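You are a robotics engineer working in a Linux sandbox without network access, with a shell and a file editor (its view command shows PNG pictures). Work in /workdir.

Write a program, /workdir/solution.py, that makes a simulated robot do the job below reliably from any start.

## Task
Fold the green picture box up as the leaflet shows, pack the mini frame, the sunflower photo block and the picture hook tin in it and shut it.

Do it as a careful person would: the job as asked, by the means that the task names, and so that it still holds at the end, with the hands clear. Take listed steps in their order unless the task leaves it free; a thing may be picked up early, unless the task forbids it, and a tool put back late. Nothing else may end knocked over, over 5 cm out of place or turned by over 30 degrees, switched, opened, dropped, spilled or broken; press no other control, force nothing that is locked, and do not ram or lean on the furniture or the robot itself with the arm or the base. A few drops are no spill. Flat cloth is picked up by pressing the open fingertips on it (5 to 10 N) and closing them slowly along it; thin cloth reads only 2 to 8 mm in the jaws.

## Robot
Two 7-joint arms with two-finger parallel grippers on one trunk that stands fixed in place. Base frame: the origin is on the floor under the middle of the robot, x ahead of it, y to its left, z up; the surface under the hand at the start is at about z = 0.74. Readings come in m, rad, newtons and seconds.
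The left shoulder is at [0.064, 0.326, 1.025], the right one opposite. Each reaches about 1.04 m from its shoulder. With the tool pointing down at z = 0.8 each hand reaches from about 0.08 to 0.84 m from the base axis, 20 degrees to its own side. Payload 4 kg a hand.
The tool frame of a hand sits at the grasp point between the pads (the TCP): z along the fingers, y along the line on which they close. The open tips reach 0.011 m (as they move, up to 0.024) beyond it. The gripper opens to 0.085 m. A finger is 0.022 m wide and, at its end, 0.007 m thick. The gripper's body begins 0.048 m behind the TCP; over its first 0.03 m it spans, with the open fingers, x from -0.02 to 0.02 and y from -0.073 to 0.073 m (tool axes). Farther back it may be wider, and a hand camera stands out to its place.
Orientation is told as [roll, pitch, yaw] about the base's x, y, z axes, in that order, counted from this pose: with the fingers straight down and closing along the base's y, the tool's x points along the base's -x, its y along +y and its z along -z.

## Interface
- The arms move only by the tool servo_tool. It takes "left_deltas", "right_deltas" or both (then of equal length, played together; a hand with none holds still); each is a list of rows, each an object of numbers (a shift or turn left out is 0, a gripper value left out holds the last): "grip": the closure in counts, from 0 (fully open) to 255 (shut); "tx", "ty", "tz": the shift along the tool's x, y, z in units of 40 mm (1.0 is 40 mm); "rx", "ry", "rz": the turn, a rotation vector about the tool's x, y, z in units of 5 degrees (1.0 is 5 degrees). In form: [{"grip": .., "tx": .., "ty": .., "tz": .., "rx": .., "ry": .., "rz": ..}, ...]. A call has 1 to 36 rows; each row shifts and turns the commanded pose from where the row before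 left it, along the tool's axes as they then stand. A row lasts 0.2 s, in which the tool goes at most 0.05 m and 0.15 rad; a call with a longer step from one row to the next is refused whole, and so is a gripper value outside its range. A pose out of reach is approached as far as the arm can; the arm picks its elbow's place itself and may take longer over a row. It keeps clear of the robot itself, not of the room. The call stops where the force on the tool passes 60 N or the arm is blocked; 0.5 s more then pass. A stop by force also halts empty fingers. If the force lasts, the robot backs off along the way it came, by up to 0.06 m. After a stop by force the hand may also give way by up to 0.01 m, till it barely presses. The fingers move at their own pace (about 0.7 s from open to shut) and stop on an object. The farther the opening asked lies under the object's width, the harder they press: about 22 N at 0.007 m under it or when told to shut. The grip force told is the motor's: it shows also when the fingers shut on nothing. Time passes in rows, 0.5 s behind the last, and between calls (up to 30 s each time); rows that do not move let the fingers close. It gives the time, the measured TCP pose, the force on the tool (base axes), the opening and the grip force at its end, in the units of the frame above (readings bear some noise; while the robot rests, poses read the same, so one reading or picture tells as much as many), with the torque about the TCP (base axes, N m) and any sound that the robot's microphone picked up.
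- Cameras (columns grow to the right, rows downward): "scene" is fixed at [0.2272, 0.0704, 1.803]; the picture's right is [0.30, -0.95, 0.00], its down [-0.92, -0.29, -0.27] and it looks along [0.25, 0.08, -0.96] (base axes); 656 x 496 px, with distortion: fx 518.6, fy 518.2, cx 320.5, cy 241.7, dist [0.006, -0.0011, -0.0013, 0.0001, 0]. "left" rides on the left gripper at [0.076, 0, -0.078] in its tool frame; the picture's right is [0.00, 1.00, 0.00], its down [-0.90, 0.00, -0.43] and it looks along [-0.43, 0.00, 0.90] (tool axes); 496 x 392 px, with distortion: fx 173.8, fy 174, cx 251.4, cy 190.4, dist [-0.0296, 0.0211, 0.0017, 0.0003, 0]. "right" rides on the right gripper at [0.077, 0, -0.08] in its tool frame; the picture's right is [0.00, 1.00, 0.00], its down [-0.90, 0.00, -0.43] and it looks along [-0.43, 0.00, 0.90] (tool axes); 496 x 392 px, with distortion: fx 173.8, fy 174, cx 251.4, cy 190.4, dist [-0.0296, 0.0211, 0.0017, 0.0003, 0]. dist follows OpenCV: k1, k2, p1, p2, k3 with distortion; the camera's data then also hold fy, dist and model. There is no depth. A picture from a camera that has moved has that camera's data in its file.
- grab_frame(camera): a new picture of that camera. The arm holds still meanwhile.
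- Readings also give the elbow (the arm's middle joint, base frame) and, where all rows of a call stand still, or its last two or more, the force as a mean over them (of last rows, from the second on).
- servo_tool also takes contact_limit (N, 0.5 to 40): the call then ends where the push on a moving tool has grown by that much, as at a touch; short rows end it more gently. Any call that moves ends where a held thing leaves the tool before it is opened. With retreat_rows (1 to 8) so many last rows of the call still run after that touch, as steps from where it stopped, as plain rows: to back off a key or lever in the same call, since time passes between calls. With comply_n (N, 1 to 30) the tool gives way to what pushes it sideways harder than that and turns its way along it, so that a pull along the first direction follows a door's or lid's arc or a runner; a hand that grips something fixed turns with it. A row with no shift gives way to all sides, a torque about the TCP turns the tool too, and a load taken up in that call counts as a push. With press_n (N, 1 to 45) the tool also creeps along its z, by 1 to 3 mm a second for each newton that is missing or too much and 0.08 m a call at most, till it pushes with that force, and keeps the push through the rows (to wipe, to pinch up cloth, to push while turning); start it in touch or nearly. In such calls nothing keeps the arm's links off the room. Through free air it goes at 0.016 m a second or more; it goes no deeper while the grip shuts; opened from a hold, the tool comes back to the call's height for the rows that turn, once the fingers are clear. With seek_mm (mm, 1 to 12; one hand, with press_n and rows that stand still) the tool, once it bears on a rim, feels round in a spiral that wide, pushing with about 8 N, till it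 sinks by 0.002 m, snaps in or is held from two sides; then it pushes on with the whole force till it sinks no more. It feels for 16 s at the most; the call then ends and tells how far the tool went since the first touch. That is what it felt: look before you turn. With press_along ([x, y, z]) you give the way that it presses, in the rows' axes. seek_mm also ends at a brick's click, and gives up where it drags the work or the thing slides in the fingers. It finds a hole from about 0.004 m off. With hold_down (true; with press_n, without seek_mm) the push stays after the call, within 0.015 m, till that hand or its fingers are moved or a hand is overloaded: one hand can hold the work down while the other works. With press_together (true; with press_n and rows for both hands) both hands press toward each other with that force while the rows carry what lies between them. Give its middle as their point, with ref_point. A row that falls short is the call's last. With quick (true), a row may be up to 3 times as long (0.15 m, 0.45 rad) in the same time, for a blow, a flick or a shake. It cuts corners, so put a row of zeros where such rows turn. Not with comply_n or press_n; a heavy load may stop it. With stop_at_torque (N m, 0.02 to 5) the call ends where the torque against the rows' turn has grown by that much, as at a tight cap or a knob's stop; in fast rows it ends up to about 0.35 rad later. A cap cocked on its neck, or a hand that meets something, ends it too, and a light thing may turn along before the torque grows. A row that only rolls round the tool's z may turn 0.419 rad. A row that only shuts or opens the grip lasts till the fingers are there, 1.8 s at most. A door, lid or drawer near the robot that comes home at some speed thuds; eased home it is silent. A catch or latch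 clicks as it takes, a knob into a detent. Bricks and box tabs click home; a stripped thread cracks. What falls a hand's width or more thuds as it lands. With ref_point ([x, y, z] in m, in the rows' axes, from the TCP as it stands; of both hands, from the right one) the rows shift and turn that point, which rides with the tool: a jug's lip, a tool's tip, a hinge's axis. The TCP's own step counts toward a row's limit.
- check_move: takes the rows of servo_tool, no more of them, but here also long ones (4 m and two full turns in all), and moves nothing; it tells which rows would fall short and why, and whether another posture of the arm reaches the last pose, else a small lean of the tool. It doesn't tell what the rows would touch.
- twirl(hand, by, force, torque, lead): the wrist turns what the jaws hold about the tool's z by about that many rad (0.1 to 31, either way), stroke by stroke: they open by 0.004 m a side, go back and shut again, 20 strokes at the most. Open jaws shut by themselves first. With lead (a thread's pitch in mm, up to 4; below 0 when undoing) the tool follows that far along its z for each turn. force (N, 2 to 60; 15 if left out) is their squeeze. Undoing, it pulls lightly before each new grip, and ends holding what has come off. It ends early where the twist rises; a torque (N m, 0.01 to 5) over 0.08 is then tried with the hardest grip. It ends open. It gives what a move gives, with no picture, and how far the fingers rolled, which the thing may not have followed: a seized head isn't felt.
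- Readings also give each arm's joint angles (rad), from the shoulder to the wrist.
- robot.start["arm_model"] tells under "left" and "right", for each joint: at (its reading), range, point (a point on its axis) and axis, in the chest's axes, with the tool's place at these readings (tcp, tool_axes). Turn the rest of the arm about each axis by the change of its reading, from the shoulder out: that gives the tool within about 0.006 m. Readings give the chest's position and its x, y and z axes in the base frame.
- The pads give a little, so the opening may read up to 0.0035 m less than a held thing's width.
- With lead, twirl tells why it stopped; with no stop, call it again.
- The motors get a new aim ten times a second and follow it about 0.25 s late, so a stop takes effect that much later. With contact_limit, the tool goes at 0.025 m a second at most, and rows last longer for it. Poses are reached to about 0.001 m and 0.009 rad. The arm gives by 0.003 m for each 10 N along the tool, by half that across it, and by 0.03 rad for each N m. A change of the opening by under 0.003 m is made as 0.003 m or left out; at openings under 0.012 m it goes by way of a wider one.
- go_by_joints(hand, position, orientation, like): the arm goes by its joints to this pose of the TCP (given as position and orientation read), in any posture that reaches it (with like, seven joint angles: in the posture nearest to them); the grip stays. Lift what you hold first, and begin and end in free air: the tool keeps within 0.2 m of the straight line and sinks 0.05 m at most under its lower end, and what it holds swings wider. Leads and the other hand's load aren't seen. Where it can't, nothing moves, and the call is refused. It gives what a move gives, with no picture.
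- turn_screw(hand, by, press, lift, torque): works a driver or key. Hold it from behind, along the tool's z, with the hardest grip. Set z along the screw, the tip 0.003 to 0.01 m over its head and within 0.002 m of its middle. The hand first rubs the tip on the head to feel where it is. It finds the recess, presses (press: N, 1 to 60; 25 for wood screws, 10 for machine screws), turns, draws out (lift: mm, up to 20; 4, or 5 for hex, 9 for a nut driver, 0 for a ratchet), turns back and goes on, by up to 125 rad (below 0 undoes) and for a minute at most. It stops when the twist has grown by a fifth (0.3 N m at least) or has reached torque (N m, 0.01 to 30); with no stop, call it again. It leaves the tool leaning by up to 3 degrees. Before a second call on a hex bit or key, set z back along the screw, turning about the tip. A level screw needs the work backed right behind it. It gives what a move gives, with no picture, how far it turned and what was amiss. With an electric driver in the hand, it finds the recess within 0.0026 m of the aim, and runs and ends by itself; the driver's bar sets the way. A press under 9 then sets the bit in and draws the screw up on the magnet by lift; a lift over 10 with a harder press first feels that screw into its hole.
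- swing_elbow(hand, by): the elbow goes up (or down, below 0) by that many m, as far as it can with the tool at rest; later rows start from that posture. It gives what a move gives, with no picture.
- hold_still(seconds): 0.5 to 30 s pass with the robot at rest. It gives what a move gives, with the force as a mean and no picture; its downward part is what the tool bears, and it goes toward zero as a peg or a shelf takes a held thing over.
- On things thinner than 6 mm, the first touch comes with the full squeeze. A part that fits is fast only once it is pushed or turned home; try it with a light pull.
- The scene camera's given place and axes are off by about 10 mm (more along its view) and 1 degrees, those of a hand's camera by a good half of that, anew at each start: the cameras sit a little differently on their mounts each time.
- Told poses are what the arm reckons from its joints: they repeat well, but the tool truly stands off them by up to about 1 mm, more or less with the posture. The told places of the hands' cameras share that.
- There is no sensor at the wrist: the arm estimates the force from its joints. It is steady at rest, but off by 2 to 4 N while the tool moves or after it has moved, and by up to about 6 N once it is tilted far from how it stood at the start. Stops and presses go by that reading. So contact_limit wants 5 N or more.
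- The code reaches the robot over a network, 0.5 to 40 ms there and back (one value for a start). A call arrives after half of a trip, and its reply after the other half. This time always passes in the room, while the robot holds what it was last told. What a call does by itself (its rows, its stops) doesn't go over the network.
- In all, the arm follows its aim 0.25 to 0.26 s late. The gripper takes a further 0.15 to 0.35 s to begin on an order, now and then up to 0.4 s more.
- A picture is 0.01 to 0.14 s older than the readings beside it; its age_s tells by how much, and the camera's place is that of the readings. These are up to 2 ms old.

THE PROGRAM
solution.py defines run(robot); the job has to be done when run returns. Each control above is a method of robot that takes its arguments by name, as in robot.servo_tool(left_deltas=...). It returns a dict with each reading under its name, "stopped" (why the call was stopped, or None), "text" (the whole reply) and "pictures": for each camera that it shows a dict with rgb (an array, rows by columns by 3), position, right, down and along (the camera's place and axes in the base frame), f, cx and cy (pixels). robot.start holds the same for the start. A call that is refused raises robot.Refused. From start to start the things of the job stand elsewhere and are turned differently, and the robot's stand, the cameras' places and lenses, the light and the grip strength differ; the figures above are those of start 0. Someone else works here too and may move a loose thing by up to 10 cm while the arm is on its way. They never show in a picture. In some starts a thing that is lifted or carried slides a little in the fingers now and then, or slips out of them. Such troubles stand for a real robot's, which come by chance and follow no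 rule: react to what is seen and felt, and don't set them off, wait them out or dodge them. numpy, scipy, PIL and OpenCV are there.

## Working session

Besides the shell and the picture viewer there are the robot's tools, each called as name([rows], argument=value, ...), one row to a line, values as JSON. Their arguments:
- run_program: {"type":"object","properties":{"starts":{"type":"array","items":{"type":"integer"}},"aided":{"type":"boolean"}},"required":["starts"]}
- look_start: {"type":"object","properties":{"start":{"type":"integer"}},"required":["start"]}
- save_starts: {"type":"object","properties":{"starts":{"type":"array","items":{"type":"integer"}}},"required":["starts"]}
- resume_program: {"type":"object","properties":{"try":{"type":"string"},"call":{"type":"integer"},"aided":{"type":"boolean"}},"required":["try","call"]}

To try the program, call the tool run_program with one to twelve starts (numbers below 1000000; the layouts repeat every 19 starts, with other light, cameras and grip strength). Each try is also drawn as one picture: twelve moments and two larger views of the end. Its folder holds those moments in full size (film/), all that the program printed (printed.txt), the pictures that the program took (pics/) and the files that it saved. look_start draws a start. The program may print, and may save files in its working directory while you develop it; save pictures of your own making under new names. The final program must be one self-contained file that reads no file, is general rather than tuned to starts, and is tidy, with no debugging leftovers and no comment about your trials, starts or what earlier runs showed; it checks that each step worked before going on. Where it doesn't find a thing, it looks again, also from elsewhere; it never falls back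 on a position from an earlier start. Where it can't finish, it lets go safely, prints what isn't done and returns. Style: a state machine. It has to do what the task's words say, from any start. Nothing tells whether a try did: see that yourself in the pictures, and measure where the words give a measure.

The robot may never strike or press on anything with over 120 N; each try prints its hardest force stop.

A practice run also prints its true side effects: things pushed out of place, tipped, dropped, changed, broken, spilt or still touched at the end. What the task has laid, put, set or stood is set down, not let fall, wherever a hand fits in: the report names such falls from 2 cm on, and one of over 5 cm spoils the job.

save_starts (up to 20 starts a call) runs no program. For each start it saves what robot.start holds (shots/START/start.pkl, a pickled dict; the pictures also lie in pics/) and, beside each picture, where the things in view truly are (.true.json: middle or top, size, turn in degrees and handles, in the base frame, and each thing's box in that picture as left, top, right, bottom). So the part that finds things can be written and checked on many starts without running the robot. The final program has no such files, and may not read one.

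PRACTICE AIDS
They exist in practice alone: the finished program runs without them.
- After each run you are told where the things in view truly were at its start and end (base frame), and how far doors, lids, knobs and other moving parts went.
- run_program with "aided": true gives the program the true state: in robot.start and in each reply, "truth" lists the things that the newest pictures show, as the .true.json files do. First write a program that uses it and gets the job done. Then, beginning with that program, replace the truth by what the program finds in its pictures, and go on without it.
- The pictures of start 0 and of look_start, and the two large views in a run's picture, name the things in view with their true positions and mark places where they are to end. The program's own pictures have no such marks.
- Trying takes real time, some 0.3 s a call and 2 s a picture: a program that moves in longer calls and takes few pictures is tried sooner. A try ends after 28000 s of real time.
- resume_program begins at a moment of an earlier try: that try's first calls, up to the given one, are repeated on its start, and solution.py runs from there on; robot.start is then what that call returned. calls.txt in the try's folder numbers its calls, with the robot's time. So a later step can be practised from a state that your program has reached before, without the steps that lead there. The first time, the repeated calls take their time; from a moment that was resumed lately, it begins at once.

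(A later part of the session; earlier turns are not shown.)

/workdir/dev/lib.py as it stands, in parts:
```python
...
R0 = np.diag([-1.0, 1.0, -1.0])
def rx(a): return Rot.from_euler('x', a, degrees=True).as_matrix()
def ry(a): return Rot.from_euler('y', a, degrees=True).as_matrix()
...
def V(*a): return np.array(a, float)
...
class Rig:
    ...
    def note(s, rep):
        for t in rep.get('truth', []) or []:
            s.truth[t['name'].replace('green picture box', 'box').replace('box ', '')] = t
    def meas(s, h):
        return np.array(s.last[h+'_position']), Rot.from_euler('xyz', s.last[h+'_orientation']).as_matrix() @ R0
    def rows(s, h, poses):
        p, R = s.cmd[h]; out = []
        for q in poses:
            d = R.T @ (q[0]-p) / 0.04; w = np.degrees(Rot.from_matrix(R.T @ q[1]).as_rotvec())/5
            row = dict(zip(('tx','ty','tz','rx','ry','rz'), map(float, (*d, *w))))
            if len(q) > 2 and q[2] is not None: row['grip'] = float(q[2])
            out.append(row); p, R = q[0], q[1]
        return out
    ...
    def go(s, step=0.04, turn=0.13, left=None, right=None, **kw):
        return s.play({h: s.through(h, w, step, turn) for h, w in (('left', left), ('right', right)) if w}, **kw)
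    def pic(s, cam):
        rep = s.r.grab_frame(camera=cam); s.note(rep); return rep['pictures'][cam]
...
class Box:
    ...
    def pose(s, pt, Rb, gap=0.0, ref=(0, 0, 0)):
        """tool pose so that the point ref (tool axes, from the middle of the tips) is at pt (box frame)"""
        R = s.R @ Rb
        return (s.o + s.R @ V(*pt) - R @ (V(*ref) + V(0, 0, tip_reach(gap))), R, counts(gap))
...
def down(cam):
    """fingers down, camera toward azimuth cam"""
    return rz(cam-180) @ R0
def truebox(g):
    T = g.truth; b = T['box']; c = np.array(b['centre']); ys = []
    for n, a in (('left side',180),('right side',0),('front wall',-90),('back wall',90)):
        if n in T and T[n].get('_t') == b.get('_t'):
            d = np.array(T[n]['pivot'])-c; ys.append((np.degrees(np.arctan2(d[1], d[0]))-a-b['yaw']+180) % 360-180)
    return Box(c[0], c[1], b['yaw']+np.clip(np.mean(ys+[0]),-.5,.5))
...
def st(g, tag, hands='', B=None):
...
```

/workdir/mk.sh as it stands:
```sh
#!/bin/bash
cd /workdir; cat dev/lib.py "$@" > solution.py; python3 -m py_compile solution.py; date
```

```bash
cd /workdir && head -14 runs/003_start0/printed.txt; ls runs/003_start0/pics/*.png; cat > dev/mont.py <<'E'
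import sys,glob,os
from PIL import Image,ImageDraw
# mont.py run cols [names/filters...]
run=sorted(glob.glob('runs/'+sys.argv[1]+'*'))[-1] if sys.argv[1]!='-' else sorted(glob.glob('runs/*'))[-1]
cols=int(sys.argv[2]); fs=sorted(glob.glob(run+'/pics/*.png')); fs=[f for f in fs if '/000_' not in f]
if len(sys.argv)>3:
    out=[]
    for a in sys.argv[3:]:
        if ':' in a: i,j=a.split(':'); out+=fs[int(i or 0):int(j) if j else None]
        else: out+=[f for f in fs if a in os.path.basename(f)]
    fs=out
w,h=(496,392) if cols>2 else (656,496)
W=Image.new('RGB',(w*cols,h*((len(fs)+cols-1)//cols)))
for j,f in enumerate(fs):
    im=Image.open(f).resize((w,h)); ImageDraw.Draw(im).text((3,3),os.path.basename(f),fill=(255,255,0)); W.paste(im,((j%cols)*w,(j//cols)*h))
W.save('tmp/a.png'); print(run,len(fs))
E
python3 dev/mont.py - 2 0:4
```

```text
[0.552 0.218 0.74 ] -10.3672689084056
[[ 0.     -0.9903  0.1392]
 [-1.     -0.      0.    ]
 [ 0.     -0.1392 -0.9903]]
above      t=6 box=[0.552, 0.218, 0.741],-10,0  | l F=[-1.3 -0.3  1.5] e=[-36.6 -20.7  90. ] g=0.0 | r F=[0.8 0.5 0.2] e=[1.1 0.3 0.1] g=85.0
down       t=9 box=[0.552, 0.218, 0.741],-10,0  | l F=[-0.2 -0.8 -1.3] e=[-43.5 -23.8 111.3] g=0.0 | r F=[0.8 0.1 0.9] e=[ 0.7  0.6 -0.6] g=85.0
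x-0.154    t=10 box=[0.552, 0.218, 0.741],-10,0  | l F=[-0.2 -0.8 -1.5] e=[-43.5 -23.8 111.3] g=0.0 | r F=[0.3 0.3 0.7] e=[ 1.   0.6 -0.6] g=85.0
x-0.153    t=10 box=[0.552, 0.218, 0.741],-10,0  | l F=[-0.1 -0.9 -1.3] e=[-43.5 -23.8 111.3] g=0.0 | r F=[ 0.6 -0.6  0.1] e=[ 0.9 -0.1 -0.1] g=85.0
x-0.152    t=11 box=[0.552, 0.218, 0.741],-10,0  | l F=[-0.2 -0.9 -1.4] e=[-43.5 -23.8 111.3] g=0.0 | r F=[-1.  0.  0.] e=[ 1.2 -0.1 -0.5] g=85.0
x-0.151    t=12 box=[0.552, 0.218, 0.741],-10,0  | l F=[-0.2 -0.9 -1.4] e=[-43.5 -23.8 111.3] g=0.0 | r F=[0.2 0.8 0.5] e=[ 1.  -0.2 -0.4] g=85.0
x-0.150    t=12 box=[0.552, 0.218, 0.741],-10,0  | l F=[-0.2 -1.1 -1.4] e=[-43.5 -23.8 111.3] g=0.0 | r F=[0.2 0.3 0.6] e=[0.8 0.1 0.3] g=85.0
x-0.149    t=13 box=[0.552, 0.218, 0.741],-10,0  | l F=[-0.  -0.9 -1.4] e=[-43.5 -23.8 111.3] g=0.0 | r F=[1.  0.7 1.6] e=[ 1.  -0.3 -0.4] g=85.0
x-0.148    t=14 box=[0.552, 0.218, 0.741],-10,0  | l F=[-0.1 -0.9 -1.3] e=[-43.5 -23.8 111.3] g=0.0 | r F=[1.5 0.4 1.1] e=[0.3 0.1 0.1] g=85.0
a3         t=15 box=[0.552, 0.218, 0.741],-10,0  | l F=[-0.1 -1.  -1.3] e=[-43.5 -23.8 111.3] g=0.0 | r F=[ 0.8 -0.9  0.4] e=[0.5 0.5 0.1] g=85.0
runs/003_start0/pics/000_left.png
runs/003_start0/pics/000_right.png
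runs/003_start0/pics/000_scene.png
runs/003_start0/pics/004_scene.png
runs/003_start0/pics/006_right.png
runs/003_start0/pics/024_right.png
runs/003_start0/pics/025_scene.png
runs/003_start0/pics/028_scene.png
runs/003_start0/pics/031_scene.png
runs/003_start0/pics/035_scene.png
runs/003_start0/pics/039_scene.png
runs/003_start0/pics/043_scene.png
runs/003_start0/pics/050_right.png
runs/003_start0 4
```

View /workdir/tmp/a.png

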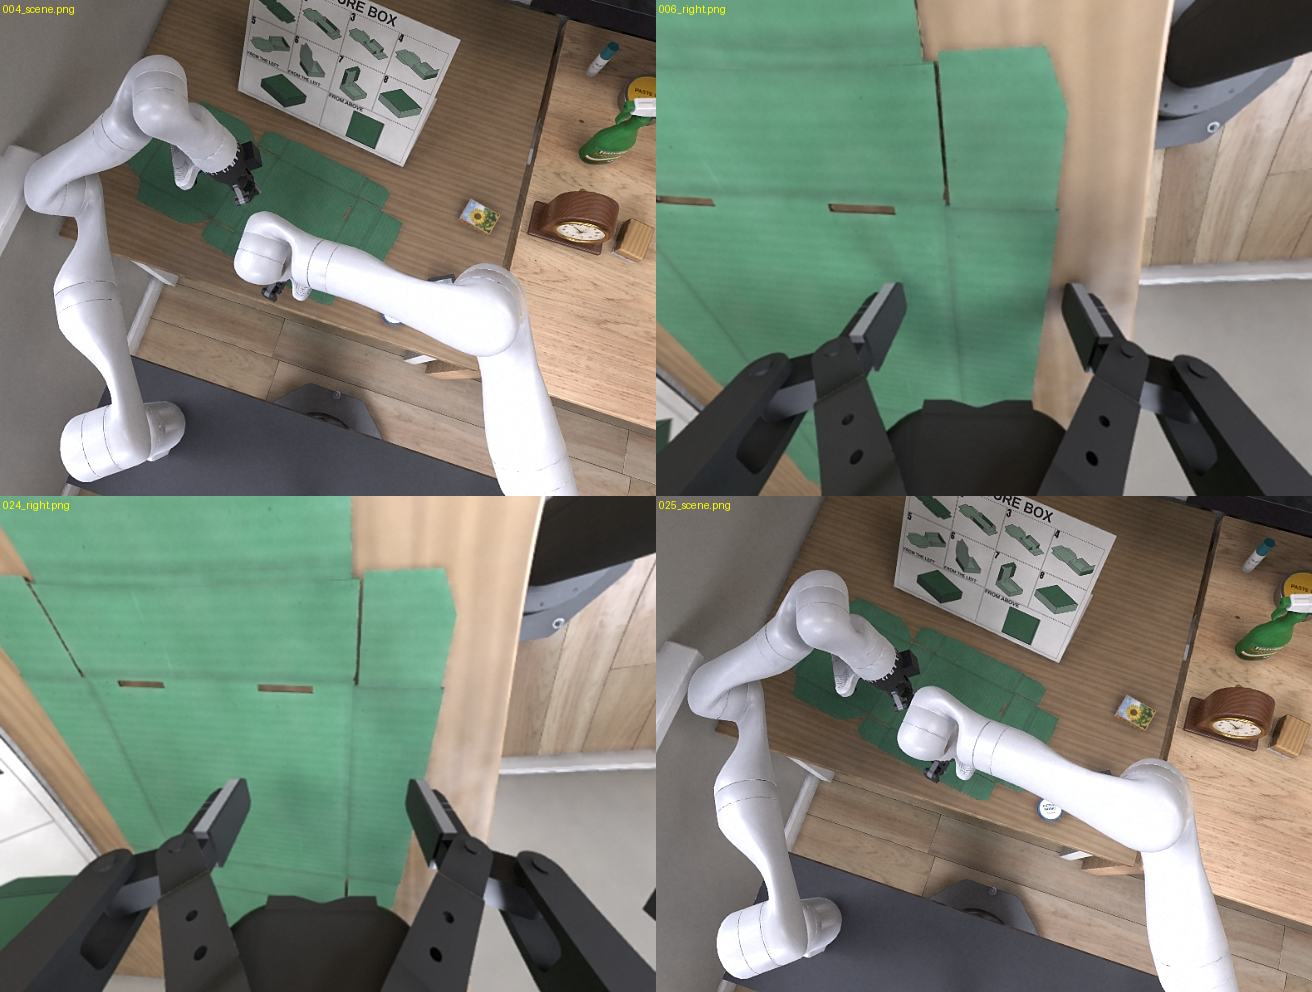

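```bash
cd /workdir && cat >> dev/lib.py <<'E'

class Arm:
    def __init__(s, m, chest):
        s.at = np.array(m['at']); s.lo, s.hi = np.array(m['range']).T
        s.pt = np.array(m['point']) + chest; s.ax = np.array(m['axis']); s.ax /= np.linalg.norm(s.ax, axis=1)[:, None]
        s.tcp = np.array(m['tcp']) + chest; s.R = np.array(m['tool_axes']).T
    def fk(s, q):
        R = np.eye(3); t = np.zeros(3); P = []; A = []
        for a, p, Q in zip(s.ax, s.pt, Rot.from_rotvec(s.ax*(q-s.at)[:, None]).as_matrix()):
            P.append(R@p+t); A.append(R@a)
            t = t + R@(p-Q@p); R = R@Q
        return R@s.tcp+t, R@s.R, np.array(P), np.array(A)
    def ik(s, pose, q0, pull=None, n=60):
        q = np.array(q0, float)
        for i in range(n):
            p, R, P, A = s.fk(q)
            e = np.r_[pose[0]-p, 0.3*Rot.from_matrix(pose[1]@R.T).as_rotvec()]
            J = np.vstack([np.cross(A, p-P).T, 0.3*A.T]); Ji = J.T@np.linalg.inv(J@J.T+1e-4*np.eye(6))
            d = Ji@e
            if pull is not None and i < n-6: d += 0.3*(np.eye(7)-Ji@J)@pull(q)
            elif np.linalg.norm(e) < 1e-5: break
            q = np.clip(q + d*min(1, 0.4/max(1e-9,np.abs(d).max())), s.lo, s.hi)
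        return q, np.linalg.norm(e)
def arms(start): return {h: Arm(start['arm_model'][h], np.array(start['chest position'])) for h in ('left', 'right')}
def posture(A, pose):
    best = None
    for q7 in (-2, 0, 2):
        az = -np.arctan2(*(pose[0]-A.pt[0])[1::-1])*(-A.ax[0][2])
        q, e = A.ik(pose, [az, 0.5, 0, 1.6, 0, 1.0, q7], pull=lambda q: -q*V(0,0,1,0,0,0,0))
        c = e*100+abs(q[2])
        if best is None or c < best[0]: best = (c, q)
    return best[1]
def extra(rep):
    for l in rep['text'].split('\n'):
        if not l.startswith(('t:', 'left_', 'right_', 'chest', 'left joints', 'right joints', 'truth')): print('   >>', l[:300])
def joints_to(g, h, pose):
    q = posture(g.arms[h], pose)
    g.last = g.r.go_by_joints(hand=h, position=list(map(float,pose[0])), orientation=list(map(float,Rot.from_matrix(pose[1]@R0.T).as_euler('xyz'))), like=list(map(float,q)))
    g.note(g.last); extra(g.last); g.cmd[h] = pose[:2]; print('  joints', h, q.round(2), g.last[h+'_joint angles'], g.last['t'])
def _play(s, paths, **kw):
    n = max(len(p) for p in paths.values())
    paths = {h: list(p) + [p[-1]]*(n-len(p)) for h, p in paths.items()}
    for i in range(0, n, 36):
        args = {h+'_deltas': s.rows(h, p[i:i+36]) for h, p in paths.items()}
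        s.last = s.r.servo_tool(**args, **kw); s.note(s.last); extra(s.last)
        for h, p in paths.items():
            s.cmd[h] = p[i:i+36][-1][:2]
            if 'short' in s.last['text']: print('   q', h, s.last[h+'_joint angles'], (s.meas(h)[0]-s.cmd[h][0]).round(4))
        if s.last['stopped'] or 'press_n' in kw or 'comply_n' in kw:
            for h in paths: s.cmd[h] = s.meas(h)
        if s.last['stopped']: break
    return s.last
Rig.play = _play
_init = Rig.__init__
def _init2(s, robot):
    _init(s, robot)
    if 'arm_model' in robot.start: s.arms = arms(robot.start)
Rig.__init__ = _init2
E
cat > tmp/k.py <<'E'
import sys; sys.path.insert(0,'dev')
from lib import *
for s in (0,1,4):
    d=pickle.load(open(f'shots/{s}/start.pkl','rb')); A=arms(d)
    for h in A:
        p,R,P,Ax=A[h].fk(np.zeros(7)); print(s,h,p,R.round(2).tolist()); print(P.T.round(4)); print(Ax.T.round(2))
B=Box(.552,.218,-10)
print(posture(A['left'],B.pose((0,0.08,0.05),rx(-25)@down(90))))
print(posture(A['right'],B.pose((-.15,-0.05,0.05),down(-90))))
E
python3 tmp/k.py
```

```text
0 left [0.0602 0.3287 2.0693] [[-1.0, -0.0, 0.0], [0.0, -1.0, 0.0], [0.0, 0.0, 1.0]]
[[0.0601 0.06   0.0601 0.0602 0.0602 0.0602 0.0602]
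 [0.3301 0.3355 0.3418 0.3355 0.3291 0.329  0.3288]
 [0.8964 1.0248 1.2351 1.4455 1.6539 1.7598 1.9273]]
[[ 0.  0.  0.  0.  0.  0.  0.]
 [ 0.  1. -0.  1.  0.  1.  0.]
 [-1.  0.  1.  0.  1. -0.  1.]]
0 right [ 0.06   -0.3286  2.0695] [[-1.0, -0.0, 0.0], [0.0, -1.0, -0.0], [0.0, -0.0, 1.0]]
[[ 0.0601  0.0601  0.0601  0.0601  0.0601  0.0601  0.06  ]
 [-0.3299 -0.3353 -0.3417 -0.3353 -0.329  -0.3288 -0.3286]
 [ 0.8964  1.0248  1.2352  1.4455  1.654   1.76    1.9274]]
[[ 0.  0.  0.  0. -0.  0. -0.]
 [ 0.  1. -0.  1.  0.  1.  0.]
 [ 1.  0. -1.  0. -1.  0. -1.]]
1 left [0.0603 0.3283 2.0693] [[-1.0, 0.0, -0.0], [-0.0, -1.0, -0.0], [-0.0, -0.0, 1.0]]
[[0.0602 0.0602 0.0601 0.0602 0.0602 0.0602 0.0602]
 [0.3298 0.3351 0.3415 0.3352 0.3288 0.3286 0.3284]
 [0.8963 1.0247 1.2351 1.4454 1.6538 1.7598 1.9272]]
[[ 0. -0.  0.  0. -0.  0. -0.]
 [ 0.  1. -0.  1. -0.  1. -0.]
 [-1.  0.  1.  0.  1.  0.  1.]]
1 right [ 0.0602 -0.3288  2.0694] [[-1.0, 0.0, -0.0], [-0.0, -1.0, 0.0], [-0.0, 0.0, 1.0]]
[[ 0.0602  0.0602  0.0602  0.0602  0.0603  0.0602  0.0602]
 [-0.3302 -0.3355 -0.3419 -0.3355 -0.3291 -0.3291 -0.3288]
 [ 0.8963  1.0247  1.2351  1.4455  1.6539  1.7599  1.9274]]
[[ 0. -0. -0. -0. -0. -0.  0.]
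 [ 0.  1.  0.  1.  0.  1. -0.]
 [ 1.  0. -1. -0. -1. -0. -1.]]
4 left [0.0601 0.3288 2.0693] [[-1.0, 0.0, 0.0], [-0.0, -1.0, -0.0], [0.0, -0.0, 1.0]]
[[0.06   0.06   0.06   0.06   0.0601 0.0601 0.06  ]
 [0.3301 0.3355 0.3419 0.3355 0.3291 0.3289 0.3287]
 [0.8963 1.0247 1.2351 1.4455 1.6539 1.7598 1.9272]]
[[ 0. -0.  0. -0.  0. -0.  0.]
 [ 0.  1. -0.  1. -0.  1. -0.]
 [-1.  0.  1.  0.  1.  0.  1.]]
4 right [ 0.06   -0.3286  2.0693] [[-1.0, -0.0, 0.0], [0.0, -1.0, -0.0], [0.0, -0.0, 1.0]]
[[ 0.06    0.06    0.06    0.06    0.0601  0.0601  0.0601]
 [-0.3299 -0.3353 -0.3417 -0.3353 -0.3289 -0.3287 -0.3286]
 [ 0.8963  1.0247  1.235   1.4455  1.6539  1.7598  1.9273]]
[[ 0.  0.  0.  0. -0. -0. -0.]
 [ 0.  1.  0.  1. -0.  1.  0.]
 [ 1.  0. -1. -0. -1. -0. -1.]]
[-0.1987  0.8336  0.0001  1.4912 -0.4746  1.0379 -0.9076]
[ 0.9998  0.9549  0.0001  1.0919 -0.0001  1.0947 -2.7451]
```

```bash
cd /workdir && cat > dev/e2.py <<'E'
def run(robot):
    g = Rig(robot); B = truebox(g); print(B.o,B.yaw)
    RL = rx(-30)@down(90)
    RR = ry(-5)@down(-90)      # tool y = -x_b
    G=0.085; ref=(0,G/2,0); Z=0.0004
    joints_to(g,'left',B.pose((0,0.08,0.2),RL))
    g.go(left=[B.pose((0,0.08,0.05),RL)])
    joints_to(g,'right',B.pose((-0.158,-0.15,0.2),RR,G,ref))
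    g.go(right=[B.pose((-0.158,-0.05,0.12),RR,G,ref),B.pose((-0.158,-0.05,0.02),RR,G,ref)])
    g.pic('scene'); st(g,'above','lr',B)
    g.go(step=0.01,left=[B.pose((0,0.08,-0.002),RL)],right=[B.pose((-0.158,-0.05,0.002),RR,G,ref)]); st(g,'down','lr',B)
    for z in (0.001,0,-0.001,-0.002,-0.003,Z):
        g.go(right=[B.pose((-0.158,-0.05,z),RR,G,ref)]); st(g,f'z{z}','r',B)
    g.pic('right')
    for x in np.arange(-0.152,-0.142,0.001):
        g.go(right=[B.pose((x,-0.05,Z),RR,G,ref)]); st(g,f'x{x:.3f}','lr',B)
        if (B.R.T@g.last['right_force'])[0]<-6: break
    g.pic('right')
    r=-x-0.0965
    for a in (3,6,10,15,20,30,40,50):
        g.go(step=0.003,right=[B.pose((-0.0965-r*np.cos(np.radians(a)),-0.05,Z+r*np.sin(np.radians(a))),RR,G,ref)]); st(g,f'a{a}','r',B)
    g.pic('right'); g.pic('scene')
    if g.truth['left side']['now']<10: return
    for x in (-0.12,-0.10,-0.09,-0.08,-0.07):
        g.go(step=0.005,right=[B.pose((x,-0.05,0.03),RR,G,ref)]); st(g,f'push{x}','r',B)
        g.go(step=0.01,right=[B.pose((-0.135,-0.05,0.02),RR,G,ref)]); st(g,f'back','r',B)
    for k in range(3):
        g.last=robot.hold_still(seconds=5); g.note(g.last); st(g,'wait')
    g.pic('right')
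E
./mk.sh dev/e2.py
```

```text
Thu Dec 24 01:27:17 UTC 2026
```

run_program(starts=[0], aided=true)

```text
start 0: the program ran to its end; ended at 53 s after 35 calls; force stops 0; side effects: picture box is still touched; picture: runs/004_start0/film.png
truly, at the start (base frame, m): green picture box middle [0.552, 0.218, 0.741], turned -10.0 degrees; mini frame middle [0.479, -0.131, 0.748], turned -62.0 degrees; green picture box inside top [0.553, 0.22, 0.743], turned -10.0 degrees; sunflower photo block middle [0.664, -0.159, 0.748], turned -14.0 degrees; picture hook tin middle [0.409, -0.04, 0.748], turned -66.0 degrees; green picture box left side middle [0.431, 0.24, 0.741], turned to 0.0 degrees (shut 90.0, open 0.0); green picture box left back ear middle [0.454, 0.366, 0.741], turned to 0.0 degrees (shut 90.0, open 0.0); green picture box back wall middle [0.575, 0.344, 0.741], turned to -0.0 degrees (shut 90.0, open 0.0); green picture box left front ear middle [0.408, 0.115, 0.741], turned to -0.0 degrees (shut 90.0, open 0.0); green picture box front wall middle [0.529, 0.092, 0.741], turned to -0.0 degrees (shut 90.0, open 0.0); green picture box wall top middle [0.524, 0.062, 0.741], turned to -0.0 degrees (shut 90.0, open 0.0); green picture box right side middle [0.673, 0.196, 0.741], turned to 0.0 degrees (shut 90.0, open 0.0); green picture box left lid wing middle [0.487, 0.489, 0.741], turned to 0.0 degrees (shut 90.0, open 0.0); green picture box inner wall middle [0.518, 0.033, 0.741], turned to 0.0 degrees (shut 90.0, open 0.0); green picture box right back ear middle [0.696, 0.321, 0.741], turned to 0.0 degrees (shut 90.0, open 0.0); green picture box lid middle [0.598, 0.465, 0.741], turned to 0.0 degrees (shut 90.0, open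 0.0)
truly, at the end (base frame, m): green picture box middle [0.555, 0.218, 0.741], turned -10.0 degrees; mini frame middle [0.479, -0.131, 0.748], turned -62.0 degrees; green picture box inside top [0.555, 0.219, 0.743], turned -10.0 degrees; sunflower photo block middle [0.664, -0.159, 0.748], turned -14.0 degrees; picture hook tin middle [0.409, -0.04, 0.748], turned -66.0 degrees; green picture box back wall middle [0.577, 0.344, 0.741], turned to 0.1 degrees (shut 90.0, open 0.0); green picture box left side middle [0.433, 0.239, 0.742], turned to 0.8 degrees (shut 90.0, open 0.0); green picture box left front ear middle [0.411, 0.114, 0.742], turned to -0.0 degrees (shut 90.0, open 0.0); green picture box front wall middle [0.532, 0.091, 0.742], turned to -0.0 degrees (shut 90.0, open 0.0); green picture box left back ear middle [0.456, 0.365, 0.742], turned to 0.1 degrees (shut 90.0, open 0.0); green picture box right back ear middle [0.698, 0.322, 0.742], turned to 0.1 degrees (shut 90.0, open 0.0); green picture box wall top middle [0.527, 0.062, 0.742], turned to -0.0 degrees (shut 90.0, open 0.0); green picture box right side middle [0.676, 0.196, 0.742], turned to 0.0 degrees (shut 90.0, open 0.0); green picture box lid middle [0.598, 0.465, 0.742], turned to -0.1 degrees (shut 90.0, open 0.0); green picture box inner wall middle [0.522, 0.033, 0.742], turned to -0.0 degrees (shut 90.0, open 0.0); green picture box left lid wing middle [0.488, 0.488, 0.742], turned to 0.0 degrees (shut 90.0, open 0.0)
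truly, parts that move: green picture box left side turns from 90 (shut) to 0 (open) degrees: 0 at the start, 0 to 3.4 on the way, 0.8 at the end; green picture box left back ear turns from 90 (shut) to 0 (open) degrees: 0 at the start, 0 to 0.1 on the way, 0.1 at the end; green picture box back wall turns from 90 (shut) to 0 (open) degrees: -0 at the start, -0 to 0.1 on the way, 0.1 at the end; green picture box left front ear turns from 90 (shut) to 0 (open) degrees: -0 at the start, -0 to -0 on the way, -0 at the end; green picture box front wall turns from 90 (shut) to 0 (open) degrees: -0 at the start, -0 to -0 on the way, -0 at the end; green picture box wall top turns from 90 (shut) to 0 (open) degrees: -0 at the start, -0 to -0 on the way, -0 at the end; green picture box right side turns from 90 (shut) to 0 (open) degrees: 0 at the start, 0 to 0 on the way, 0 at the end; green picture box left lid wing turns from 90 (shut) to 0 (open) degrees: 0 at the start, 0 to 0 on the way, 0 at the end
.0004    t=36 box=[0.552, 0.218, 0.741],-10,0  | r F=[1.7 0.  2.5] e=[-0.1 -0.  -0.4] g=85.0
x-0.152    t=37 box=[0.552, 0.218, 0.741],-10,0  | l F=[-7.3 -0.4 18.8] e=[ 0.1 -0.3  9.8] g=0.0 | r F=[ 0.3 -0.4  1.9] e=[-0.2 -0.2 -0.1] g=85.0
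x-0.151    t=38 box=[0.552, 0.218, 0.741],-10,0  | l F=[-7.  -0.5 18.6] e=[ 0.1 -0.3  9.8] g=0.0 | r F=[-0.6 -1.   2.5] e=[-1.2 -0.1 -0.1] g=85.0
x-0.150    t=39 box=[0.552, 0.218, 0.741],-10,0  | l F=[-7.  -0.5 18.4] e=[ 0.1 -0.3  9.8] g=0.0 | r F=[ 1.1 -0.2 -0.2] e=[-0.2  0.8  0.5] g=85.0
x-0.149    t=40 box=[0.552, 0.218, 0.741],-10,0  | l F=[-7.1 -0.5 18.7] e=[ 0.1 -0.4  9.8] g=0.0 | r F=[ 0.8 -0.1  0.3] e=[-0.1  0.1 -0. ] g=85.0
x-0.148    t=40 box=[0.552, 0.218, 0.741],-10,0  | l F=[-7.1 -0.5 18.7] e=[ 0.1 -0.4  9.8] g=0.0 | r F=[-0.2 -0.5  0.6] e=[-0.5  0.5  0.1] g=85.0
x-0.147    t=41 box=[0.552, 0.218, 0.741],-10,0  | l F=[-7.1 -0.5 18.7] e=[ 0.1 -0.4  9.8] g=0.0 | r F=[-0.6 -0.1  0.1] e=[-0.7  0.  -0.1] g=85.0
x-0.146    t=42 box=[0.552, 0.218, 0.741],-10,0  | l F=[-6.9 -0.6 18.5] e=[ 0.2 -0.4  9.8] g=0.0 | r F=[-2.3 -1.2  0.2] e=[-1.6  0.5 -0. ] g=85.0
x-0.145    t=43 box=[0.553, 0.218, 0.741],-10,0  | l F=[-6.8 -0.4 18.6] e=[ 0.3 -0.4  9.8] g=0.0 | r F=[-3.  -0.4  0.1] e=[-2.4  0.4 -0.1] g=85.0
x-0.144    t=43 box=[0.553, 0.218, 0.741],-10,0  | l F=[-6.1 -0.3 18.3] e=[ 0.5 -0.3  9.8] g=0.0 | r F=[-3.7 -1.   0.6] e=[-2.9  0.4 -0.3] g=85.0
x-0.143    t=44 box=[0.553, 0.218, 0.741],-10,0  | l F=[-5.4 -0.4 18.1] e=[ 0.8 -0.3  9.8] g=0.0 | r F=[-3.8  0.   0.3] e=[-3.2  0.2 -0. ] g=85.0
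x-0.142    t=45 box=[0.554, 0.218, 0.741],-10,0  | l F=[-4.4 -0.5 17.5] e=[1.5 0.1 9.5] g=0.0 | r F=[-4.7 -1.5  1.5] e=[-3.5  0.  -0.3] g=85.0
a3         t=46 box=[0.554, 0.218, 0.741],-10,0 Ls=1 | r F=[-3.6 -0.8 -0.4] e=[-3.1  0.1 -1.4] g=85.0
a6         t=46 box=[0.555, 0.218, 0.741],-10,0 Ls=3 | r F=[-3.8 -0.5 -2.2] e=[-3.   0.1 -1.9] g=85.0
a10        t=48 box=[0.555, 0.218, 0.741],-10,0 Ls=1 | r F=[ 0.1 -0.8 -0.2] e=[-0.1 -0.  -0.4] g=85.0
a15        t=49 box=[0.555, 0.218, 0.741],-10,0 Ls=1 | r F=[ 0.2  0.  -0.3] e=[ 0.2 -0.6 -0.6] g=85.0
a20        t=50 box=[0.555, 0.218, 0.741],-10,0 Ls=1 | r F=[0. 0. 0.] e=[ 0.2 -0.3 -0.7] g=85.0
a30        t=51 box=[0.555, 0.218, 0.741],-10,0 Ls=1 | r F=[0.8 0.6 0.1] e=[ 0.4 -0.2 -1.2] g=85.0
a40        t=52 box=[0.555, 0.218, 0.741],-10,0 Ls=1 | r F=[0.4 0.3 0.2] e=[ 0.7 -0.4 -0.8] g=85.0
a50        t=53 box=[0.555, 0.218, 0.741],-10,0 Ls=1 | r F=[ 1.  -0.   0.6] e=[ 1.  -0.2 -0.8] g=85.0
```

```bash
cd /workdir; head -22 $(ls -d runs/* | tail -1)/printed.txt; python3 dev/mont.py - 3
```

```text
[0.552 0.218 0.74 ] -10.3672689084056
  joints left [-0.24  0.68  0.    1.3  -0.48  1.42 -1.01] [-0.243, 0.679, 0.0, 1.297, -0.48, 1.421, -1.014] 10.0
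  joints right [ 0.92  0.61  0.    1.31  0.08  1.18 -2.7 ] [0.942, 0.607, 0.042, 1.311, 0.058, 1.189, -2.684] 27.4
above      t=29 box=[0.552, 0.218, 0.741],-10,0  | l F=[-1.6 -0.2  0. ] e=[-0.1 -0.3  0.2] g=0.0 | r F=[-0.3 -0.2  1.4] e=[ 0.2  0.6 -0. ] g=85.0
down       t=31 box=[0.552, 0.218, 0.741],-10,0  | l F=[-7.3 -0.4 18.5] e=[-0.  -0.3  9.8] g=0.0 | r F=[0.6 0.5 0.1] e=[-0.1 -0.2  0.4] g=85.0
z0.001     t=32 box=[0.552, 0.218, 0.741],-10,0  | r F=[0.4 0.6 0.3] e=[-0.2 -0.4  0.8] g=85.0
z0         t=32 box=[0.552, 0.218, 0.741],-10,0  | r F=[ 0.8  0.2 -0.1] e=[-0.2 -0.4  0.5] g=85.0
z-0.001    t=34 box=[0.552, 0.218, 0.741],-10,0  | r F=[ 1.3 -0.2  2.7] e=[-0.4 -0.6  1. ] g=85.4
z-0.002    t=35 box=[0.552, 0.218, 0.741],-10,0  | r F=[ 1.1 -0.5  5.1] e=[-0.4 -0.7  1.8] g=85.4
z-0.003    t=35 box=[0.552, 0.218, 0.741],-10,0  | r F=[ 0.7 -1.   5.7] e=[-1.  -0.3  2.3] g=85.4
z0.0004    t=36 box=[0.552, 0.218, 0.741],-10,0  | r F=[1.7 0.  2.5] e=[-0.1 -0.  -0.4] g=85.0
x-0.152    t=37 box=[0.552, 0.218, 0.741],-10,0  | l F=[-7.3 -0.4 18.8] e=[ 0.1 -0.3  9.8] g=0.0 | r F=[ 0.3 -0.4  1.9] e=[-0.2 -0.2 -0.1] g=85.0
x-0.151    t=38 box=[0.552, 0.218, 0.741],-10,0  | l F=[-7.  -0.5 18.6] e=[ 0.1 -0.3  9.8] g=0.0 | r F=[-0.6 -1.   2.5] e=[-1.2 -0.1 -0.1] g=85.0
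x-0.150    t=39 box=[0.552, 0.218, 0.741],-10,0  | l F=[-7.  -0.5 18.4] e=[ 0.1 -0.3  9.8] g=0.0 | r F=[ 1.1 -0.2 -0.2] e=[-0.2  0.8  0.5] g=85.0
x-0.149    t=40 box=[0.552, 0.218, 0.741],-10,0  | l F=[-7.1 -0.5 18.7] e=[ 0.1 -0.4  9.8] g=0.0 | r F=[ 0.8 -0.1  0.3] e=[-0.1  0.1 -0. ] g=85.0
x-0.148    t=40 box=[0.552, 0.218, 0.741],-10,0  | l F=[-7.1 -0.5 18.7] e=[ 0.1 -0.4  9.8] g=0.0 | r F=[-0.2 -0.5  0.6] e=[-0.5  0.5  0.1] g=85.0
x-0.147    t=41 box=[0.552, 0.218, 0.741],-10,0  | l F=[-7.1 -0.5 18.7] e=[ 0.1 -0.4  9.8] g=0.0 | r F=[-0.6 -0.1  0.1] e=[-0.7  0.  -0.1] g=85.0
x-0.146    t=42 box=[0.552, 0.218, 0.741],-10,0  | l F=[-6.9 -0.6 18.5] e=[ 0.2 -0.4  9.8] g=0.0 | r F=[-2.3 -1.2  0.2] e=[-1.6  0.5 -0. ] g=85.0
x-0.145    t=43 box=[0.553, 0.218, 0.741],-10,0  | l F=[-6.8 -0.4 18.6] e=[ 0.3 -0.4  9.8] g=0.0 | r F=[-3.  -0.4  0.1] e=[-2.4  0.4 -0.1] g=85.0
x-0.144    t=43 box=[0.553, 0.218, 0.741],-10,0  | l F=[-6.1 -0.3 18.3] e=[ 0.5 -0.3  9.8] g=0.0 | r F=[-3.7 -1.   0.6] e=[-2.9  0.4 -0.3] g=85.0
x-0.143    t=44 box=[0.553, 0.218, 0.741],-10,0  | l F=[-5.4 -0.4 18.1] e=[ 0.8 -0.3  9.8] g=0.0 | r F=[-3.8  0.   0.3] e=[-3.2  0.2 -0. ] g=85.0
x-0.142    t=45 box=[0.554, 0.218, 0.741],-10,0  | l F=[-4.4 -0.5 17.5] e=[1.5 0.1 9.5] g=0.0 | r F=[-4.7 -1.5  1.5] e=[-3.5  0.  -0.3] g=85.0
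runs/004_start0 5
```

View /workdir/tmp/a.png

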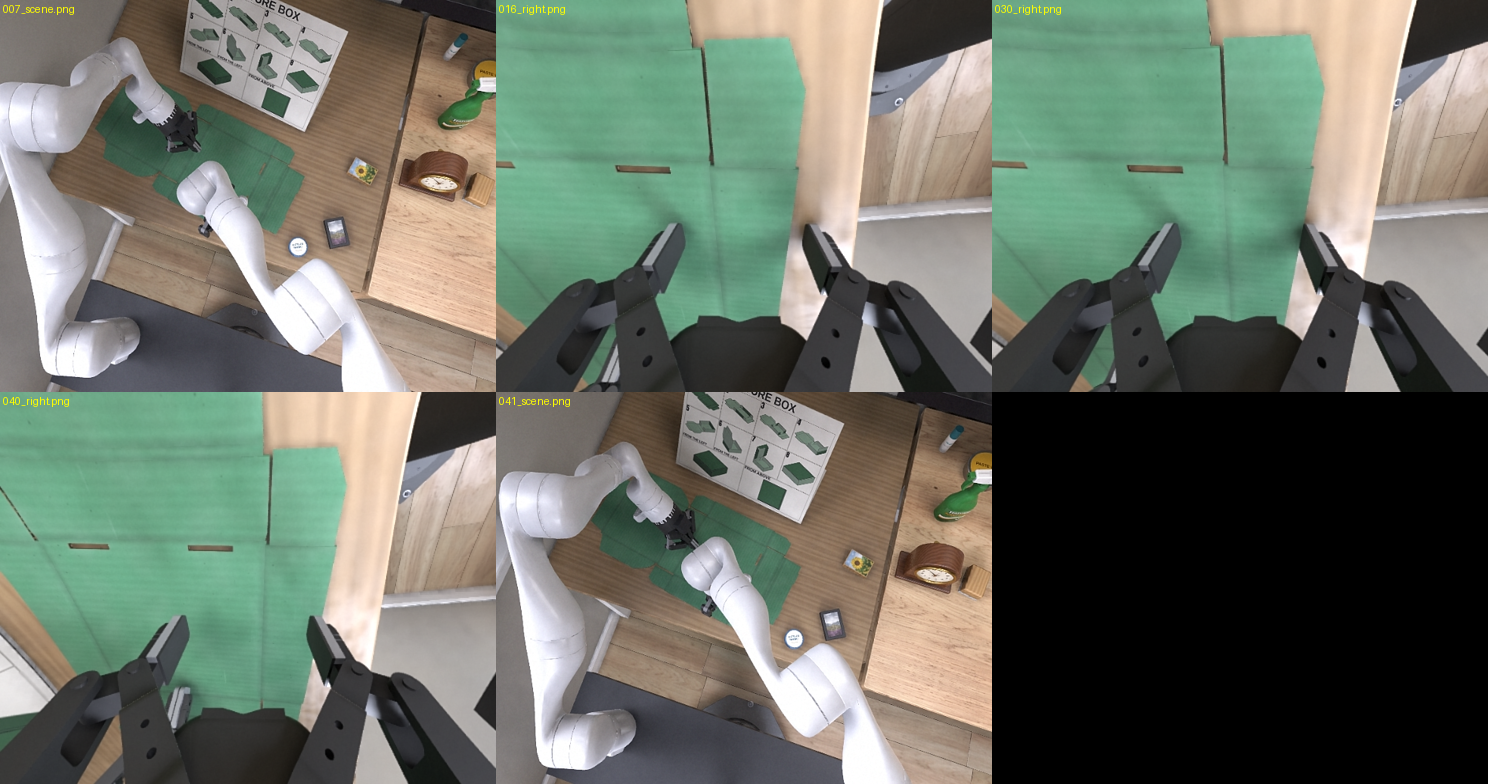

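```bash
cd /workdir && cat > dev/e2.py <<'E'
def run(robot):
    g = Rig(robot); g.pic('scene'); B = truebox(g); print(B.o,B.yaw, robot.start.keys())
    RL = rx(-30)@down(90)
    RR = ry(-4)@down(-90)      # tool y = -x_b
    G=0.075; ref=(0,G/2,0); Z=0.0002; Y=-0.035
    g.go(left=[B.pose((-0.03,0.05,0.02),RL,0.085)],right=[B.pose((-0.158,Y,0.02),RR,G,ref)])
    g.go(step=0.01,left=[B.pose((-0.03,0.05,0.0),RL,0.085)],right=[B.pose((-0.158,Y,Z),RR,G,ref)]); st(g,'down','lr',B)
    g.go(step=0.01,left=[B.pose((-0.03,0.05,-0.006),RL,0.085)]); st(g,'down','lr',B)
    for x in np.arange(-0.150,-0.130,0.002):
        g.go(right=[B.pose((x,Y,Z),RR,G,ref)]); st(g,f'x{x:.3f}','lr',B)
        if (B.R.T@g.last['right_force'])[0]<-10: break
    g.pic('right')
    r=0.052; pre=x+0.0965+r
    for a in (2,4,6,10,15,20,30,40,50):
        p=pre*min(1,max(0,(50-a)/30))
        g.go(step=0.003,right=[B.pose((p-0.0965-r*np.cos(np.radians(a)),Y,Z+r*np.sin(np.radians(min(a,30)))),RR,G,ref)]); st(g,f'a{a}','r',B)
    g.pic('right'); g.pic('scene'); g.pic('left')
    if g.truth['left side']['now']<10: return
    for x in (-0.115,-0.10,-0.09,-0.08,-0.07):
        g.go(step=0.005,right=[B.pose((x,Y,0.03),RR,G,ref)]); st(g,f'push{x}','r',B)
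        g.go(step=0.01,right=[B.pose((-0.135,Y,0.02),RR,G,ref)]); st(g,f'back','r',B)
    for k in range(2):
        g.last=robot.hold_still(seconds=5); g.note(g.last); st(g,'wait')
    g.pic('right')
E
./mk.sh dev/e2.py; head -8 runs/004_start0/calls.txt
```

```text
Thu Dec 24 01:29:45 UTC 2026
1 10.0 s go_by_joints
2 11.8 s servo_tool
3 27.4 s go_by_joints
4 29.3 s servo_tool
5 29.3 s grab_frame
6 31.1 s servo_tool
7 31.8 s servo_tool
8 32.5 s servo_tool
```

resume_program(try="004_start0", call=4, aided=true)

```text
start 0: the program ran to its end; ended at 48 s after 27 calls; force stops 0; side effects: picture box is still touched; picture: runs/005_start0/film.png
truly, at the start (base frame, m): green picture box middle [0.552, 0.218, 0.741], turned -10.0 degrees; mini frame middle [0.479, -0.131, 0.748], turned -62.0 degrees; green picture box inside top [0.553, 0.22, 0.743], turned -10.0 degrees; sunflower photo block middle [0.664, -0.159, 0.748], turned -14.0 degrees; picture hook tin middle [0.409, -0.04, 0.748], turned -66.0 degrees; green picture box left side middle [0.431, 0.24, 0.741], turned to 0.0 degrees (shut 90.0, open 0.0); green picture box left back ear middle [0.454, 0.366, 0.741], turned to 0.0 degrees (shut 90.0, open 0.0); green picture box back wall middle [0.575, 0.344, 0.741], turned to -0.0 degrees (shut 90.0, open 0.0); green picture box left front ear middle [0.408, 0.115, 0.741], turned to -0.0 degrees (shut 90.0, open 0.0); green picture box front wall middle [0.529, 0.092, 0.741], turned to -0.0 degrees (shut 90.0, open 0.0); green picture box wall top middle [0.524, 0.062, 0.741], turned to -0.0 degrees (shut 90.0, open 0.0); green picture box right side middle [0.673, 0.196, 0.741], turned to 0.0 degrees (shut 90.0, open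 0.0); green picture box left lid wing middle [0.487, 0.489, 0.741], turned to 0.0 degrees (shut 90.0, open 0.0); green picture box inner wall middle [0.518, 0.033, 0.741], turned to 0.0 degrees (shut 90.0, open 0.0); green picture box right back ear middle [0.696, 0.321, 0.741], turned to 0.0 degrees (shut 90.0, open 0.0); green picture box lid middle [0.598, 0.465, 0.741], turned to 0.0 degrees (shut 90.0, open 0.0)
truly, at the end (base frame, m): green picture box middle [0.552, 0.218, 0.741], turned -10.0 degrees; mini frame middle [0.479, -0.131, 0.748], turned -62.0 degrees; green picture box inside top [0.553, 0.22, 0.743], turned -10.0 degrees; sunflower photo block middle [0.664, -0.159, 0.748], turned -14.0 degrees; picture hook tin middle [0.409, -0.04, 0.748], turned -66.0 degrees; green picture box left side middle [0.431, 0.24, 0.741], turned to 0.1 degrees (shut 90.0, open 0.0); green picture box back wall middle [0.576, 0.344, 0.741], turned to 0.1 degrees (shut 90.0, open 0.0); green picture box left front ear middle [0.408, 0.115, 0.742], turned to -0.0 degrees (shut 90.0, open 0.0); green picture box left back ear middle [0.455, 0.365, 0.742], turned to 0.1 degrees (shut 90.0, open 0.0); green picture box front wall middle [0.529, 0.092, 0.742], turned to -0.0 degrees (shut 90.0, open 0.0); green picture box wall top middle [0.524, 0.062, 0.742], turned to -0.0 degrees (shut 90.0, open 0.0); green picture box right side middle [0.674, 0.196, 0.742], turned to 0.0 degrees (shut 90.0, open 0.0); green picture box right back ear middle [0.696, 0.321, 0.742], turned to 0.1 degrees (shut 90.0, open 0.0); green picture box inner wall middle [0.519, 0.033, 0.742], turned to -0.0 degrees (shut 90.0, open 0.0); green picture box lid middle [0.598, 0.465, 0.742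], turned to -0.1 degrees (shut 90.0, open 0.0); green picture box left lid wing middle [0.487, 0.489, 0.741], turned to 0.0 degrees (shut 90.0, open 0.0)
truly, parts that move: green picture box left side turns from 90 (shut) to 0 (open) degrees: 0 at the start, 0 to 0.1 on the way, 0.1 at the end; green picture box left back ear turns from 90 (shut) to 0 (open) degrees: 0 at the start, 0 to 0.1 on the way, 0.1 at the end; green picture box back wall turns from 90 (shut) to 0 (open) degrees: -0 at the start, -0 to 0.1 on the way, 0.1 at the end; green picture box left front ear turns from 90 (shut) to 0 (open) degrees: -0 at the start, -0 to -0 on the way, -0 at the end; green picture box front wall turns from 90 (shut) to 0 (open) degrees: -0 at the start, -0 to -0 on the way, -0 at the end; green picture box wall top turns from 90 (shut) to 0 (open) degrees: -0 at the start, -0 to -0 on the way, -0 at the end; green picture box right side turns from 90 (shut) to 0 (open) degrees: 0 at the start, 0 to 0 on the way, 0 at the end; green picture box left lid wing turns from 90 (shut) to 0 (open) degrees: 0 at the start, 0 to 0 on the way, 0 at the end
-0.2] g=75.3
down       t=33 box=[0.552, 0.218, 0.741],-10,0  | l F=[-7.6  2.7 28. ] e=[ 0.3 -0.5 13.3] g=85.4 | r F=[1.  1.6 1.2] e=[-0.4 -0.8  0.4] g=75.3
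x-0.150    t=34 box=[0.552, 0.218, 0.741],-10,0  | l F=[-7.5  2.6 27.6] e=[ 0.4 -0.6 13.3] g=85.4 | r F=[ 1.1 -0.1  0.2] e=[-0.1 -1.2  0.3] g=75.3
x-0.148    t=34 box=[0.552, 0.218, 0.741],-10,0  | l F=[-7.5  2.5 27.6] e=[ 0.4 -0.6 13.3] g=85.4 | r F=[0.7 1.  0.1] e=[-0.3 -0.3  0.5] g=75.3
x-0.146    t=35 box=[0.552, 0.218, 0.741],-10,0  | l F=[-7.2  2.6 27.3] e=[ 0.5 -0.6 13.3] g=85.4 | r F=[-0.6  0.5  3.3] e=[-0.5 -0.2  1.4] g=76.0
x-0.144    t=36 box=[0.552, 0.218, 0.741],-10,0  | l F=[-7.4  2.5 27.4] e=[ 0.5 -0.6 13.3] g=85.4 | r F=[-2.5  0.7  3. ] e=[-1.1  0.2  2.2] g=76.0
x-0.142    t=36 box=[0.552, 0.218, 0.741],-10,0  | l F=[-7.2  2.5 27.5] e=[ 0.5 -0.6 13.3] g=85.4 | r F=[-2.3  0.5  2.3] e=[-1.6 -0.3  2.2] g=76.0
x-0.140    t=37 box=[0.552, 0.218, 0.741],-10,0  | l F=[-7.   2.4 27.7] e=[ 0.5 -0.6 13.3] g=85.4 | r F=[-1.   0.5  3.3] e=[-1.   0.1  2. ] g=76.0
x-0.138    t=38 box=[0.552, 0.218, 0.741],-10,0  | l F=[-7.1  2.5 27.5] e=[ 0.6 -0.6 13.3] g=85.4 | r F=[-1.8  1.1  2.9] e=[-1.7  0.1  2.2] g=76.4
x-0.136    t=39 box=[0.552, 0.218, 0.741],-10,0  | l F=[-7.2  2.5 27.5] e=[ 0.6 -0.6 13.3] g=85.4 | r F=[-1.9  0.2  4. ] e=[-1.5  0.1  2.1] g=76.0
x-0.134    t=39 box=[0.552, 0.218, 0.741],-10,0  | l F=[-7.1  2.4 27.4] e=[ 0.6 -0.6 13.3] g=85.4 | r F=[-1.   0.3  4.1] e=[-1.4  0.3  2.2] g=76.0
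x-0.132    t=40 box=[0.552, 0.218, 0.741],-10,0  | l F=[-7.   2.4 27.5] e=[ 0.6 -0.6 13.3] g=85.4 | r F=[-1.2  1.1  2.8] e=[-1.5  0.4  2.1] g=76.4
a2         t=41 box=[0.552, 0.218, 0.741],-10,0  | r F=[-0.9  0.2  1.9] e=[-0.8 -0.1  0.5] g=75.7
a4         t=42 box=[0.552, 0.218, 0.741],-10,0  | r F=[ 0.5  0.5 -0.2] e=[-0.3 -1.   0.6] g=75.3
a6         t=42 box=[0.552, 0.218, 0.741],-10,0  | r F=[0.3 0.8 0.9] e=[ 0.  -0.6  0.5] g=75.3
a10        t=43 box=[0.552, 0.218, 0.741],-10,0  | r F=[-0.6  0.4 -0.8] e=[-0.3 -0.3  0.6] g=75.3
a15        t=44 box=[0.552, 0.218, 0.741],-10,0  | r F=[ 0.6 -0.1 -0.1] e=[ 0.1 -0.9  1.2] g=75.3
a20        t=45 box=[0.552, 0.218, 0.741],-10,0  | r F=[0.8 0.1 0. ] e=[-0.4 -0.7  1. ] g=75.3
a30        t=47 box=[0.552, 0.218, 0.741],-10,0  | r F=[ 0.9 -0.  -0.6] e=[ 0.1 -0.6  0. ] g=75.3
a40        t=48 box=[0.552, 0.218, 0.741],-10,0  | r F=[ 1.  -0.1 -0.5] e=[ 0.3 -0.5  0.2] g=75.3
a50        t=48 box=[0.552, 0.218, 0.741],-10,0  | r F=[ 1.  -0.  -0.5] e=[-0.5 -0.5  0.3] g=75.3
```

```bash
cd /workdir; head -16 $(ls -d runs/* | tail -1)/printed.txt; python3 dev/mont.py - 3
```

```text
[0.552 0.218 0.74 ] -10.3672689084056 dict_keys(['stopped', 'text', 't', 'left_position', 'left_orientation', 'left_force', 'left_moment', 'left_finger_gap', 'left_finger_force', 'left_joint angles', 'left_elbow', 'right_position', 'right_orientation', 'right_force', 'right_moment', 'right_finger_gap', 'right_finger_force', 'right_joint angles', 'right_elbow', "right joints allow a turn about the tool's z of", 'chest position', 'chest axes', 'truth', 'pictures', 'arm_model'])
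down       t=32 box=[0.552, 0.218, 0.741],-10,0  | l F=[-4.8  2.6 17.3] e=[ 0.2 -0.6  7.5] g=85.4 | r F=[0.7 1.6 1.2] e=[-0.4 -0.8 -0.2] g=75.3
down       t=33 box=[0.552, 0.218, 0.741],-10,0  | l F=[-7.6  2.7 28. ] e=[ 0.3 -0.5 13.3] g=85.4 | r F=[1.  1.6 1.2] e=[-0.4 -0.8  0.4] g=75.3
x-0.150    t=34 box=[0.552, 0.218, 0.741],-10,0  | l F=[-7.5  2.6 27.6] e=[ 0.4 -0.6 13.3] g=85.4 | r F=[ 1.1 -0.1  0.2] e=[-0.1 -1.2  0.3] g=75.3
x-0.148    t=34 box=[0.552, 0.218, 0.741],-10,0  | l F=[-7.5  2.5 27.6] e=[ 0.4 -0.6 13.3] g=85.4 | r F=[0.7 1.  0.1] e=[-0.3 -0.3  0.5] g=75.3
x-0.146    t=35 box=[0.552, 0.218, 0.741],-10,0  | l F=[-7.2  2.6 27.3] e=[ 0.5 -0.6 13.3] g=85.4 | r F=[-0.6  0.5  3.3] e=[-0.5 -0.2  1.4] g=76.0
x-0.144    t=36 box=[0.552, 0.218, 0.741],-10,0  | l F=[-7.4  2.5 27.4] e=[ 0.5 -0.6 13.3] g=85.4 | r F=[-2.5  0.7  3. ] e=[-1.1  0.2  2.2] g=76.0
x-0.142    t=36 box=[0.552, 0.218, 0.741],-10,0  | l F=[-7.2  2.5 27.5] e=[ 0.5 -0.6 13.3] g=85.4 | r F=[-2.3  0.5  2.3] e=[-1.6 -0.3  2.2] g=76.0
x-0.140    t=37 box=[0.552, 0.218, 0.741],-10,0  | l F=[-7.   2.4 27.7] e=[ 0.5 -0.6 13.3] g=85.4 | r F=[-1.   0.5  3.3] e=[-1.   0.1  2. ] g=76.0
x-0.138    t=38 box=[0.552, 0.218, 0.741],-10,0  | l F=[-7.1  2.5 27.5] e=[ 0.6 -0.6 13.3] g=85.4 | r F=[-1.8  1.1  2.9] e=[-1.7  0.1  2.2] g=76.4
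x-0.136    t=39 box=[0.552, 0.218, 0.741],-10,0  | l F=[-7.2  2.5 27.5] e=[ 0.6 -0.6 13.3] g=85.4 | r F=[-1.9  0.2  4. ] e=[-1.5  0.1  2.1] g=76.0
x-0.134    t=39 box=[0.552, 0.218, 0.741],-10,0  | l F=[-7.1  2.4 27.4] e=[ 0.6 -0.6 13.3] g=85.4 | r F=[-1.   0.3  4.1] e=[-1.4  0.3  2.2] g=76.0
x-0.132    t=40 box=[0.552, 0.218, 0.741],-10,0  | l F=[-7.   2.4 27.5] e=[ 0.6 -0.6 13.3] g=85.4 | r F=[-1.2  1.1  2.8] e=[-1.5  0.4  2.1] g=76.4
a2         t=41 box=[0.552, 0.218, 0.741],-10,0  | r F=[-0.9  0.2  1.9] e=[-0.8 -0.1  0.5] g=75.7
a4         t=42 box=[0.552, 0.218, 0.741],-10,0  | r F=[ 0.5  0.5 -0.2] e=[-0.3 -1.   0.6] g=75.3
a6         t=42 box=[0.552, 0.218, 0.741],-10,0  | r F=[0.3 0.8 0.9] e=[ 0.  -0.6  0.5] g=75.3
runs/005_start0 5
```

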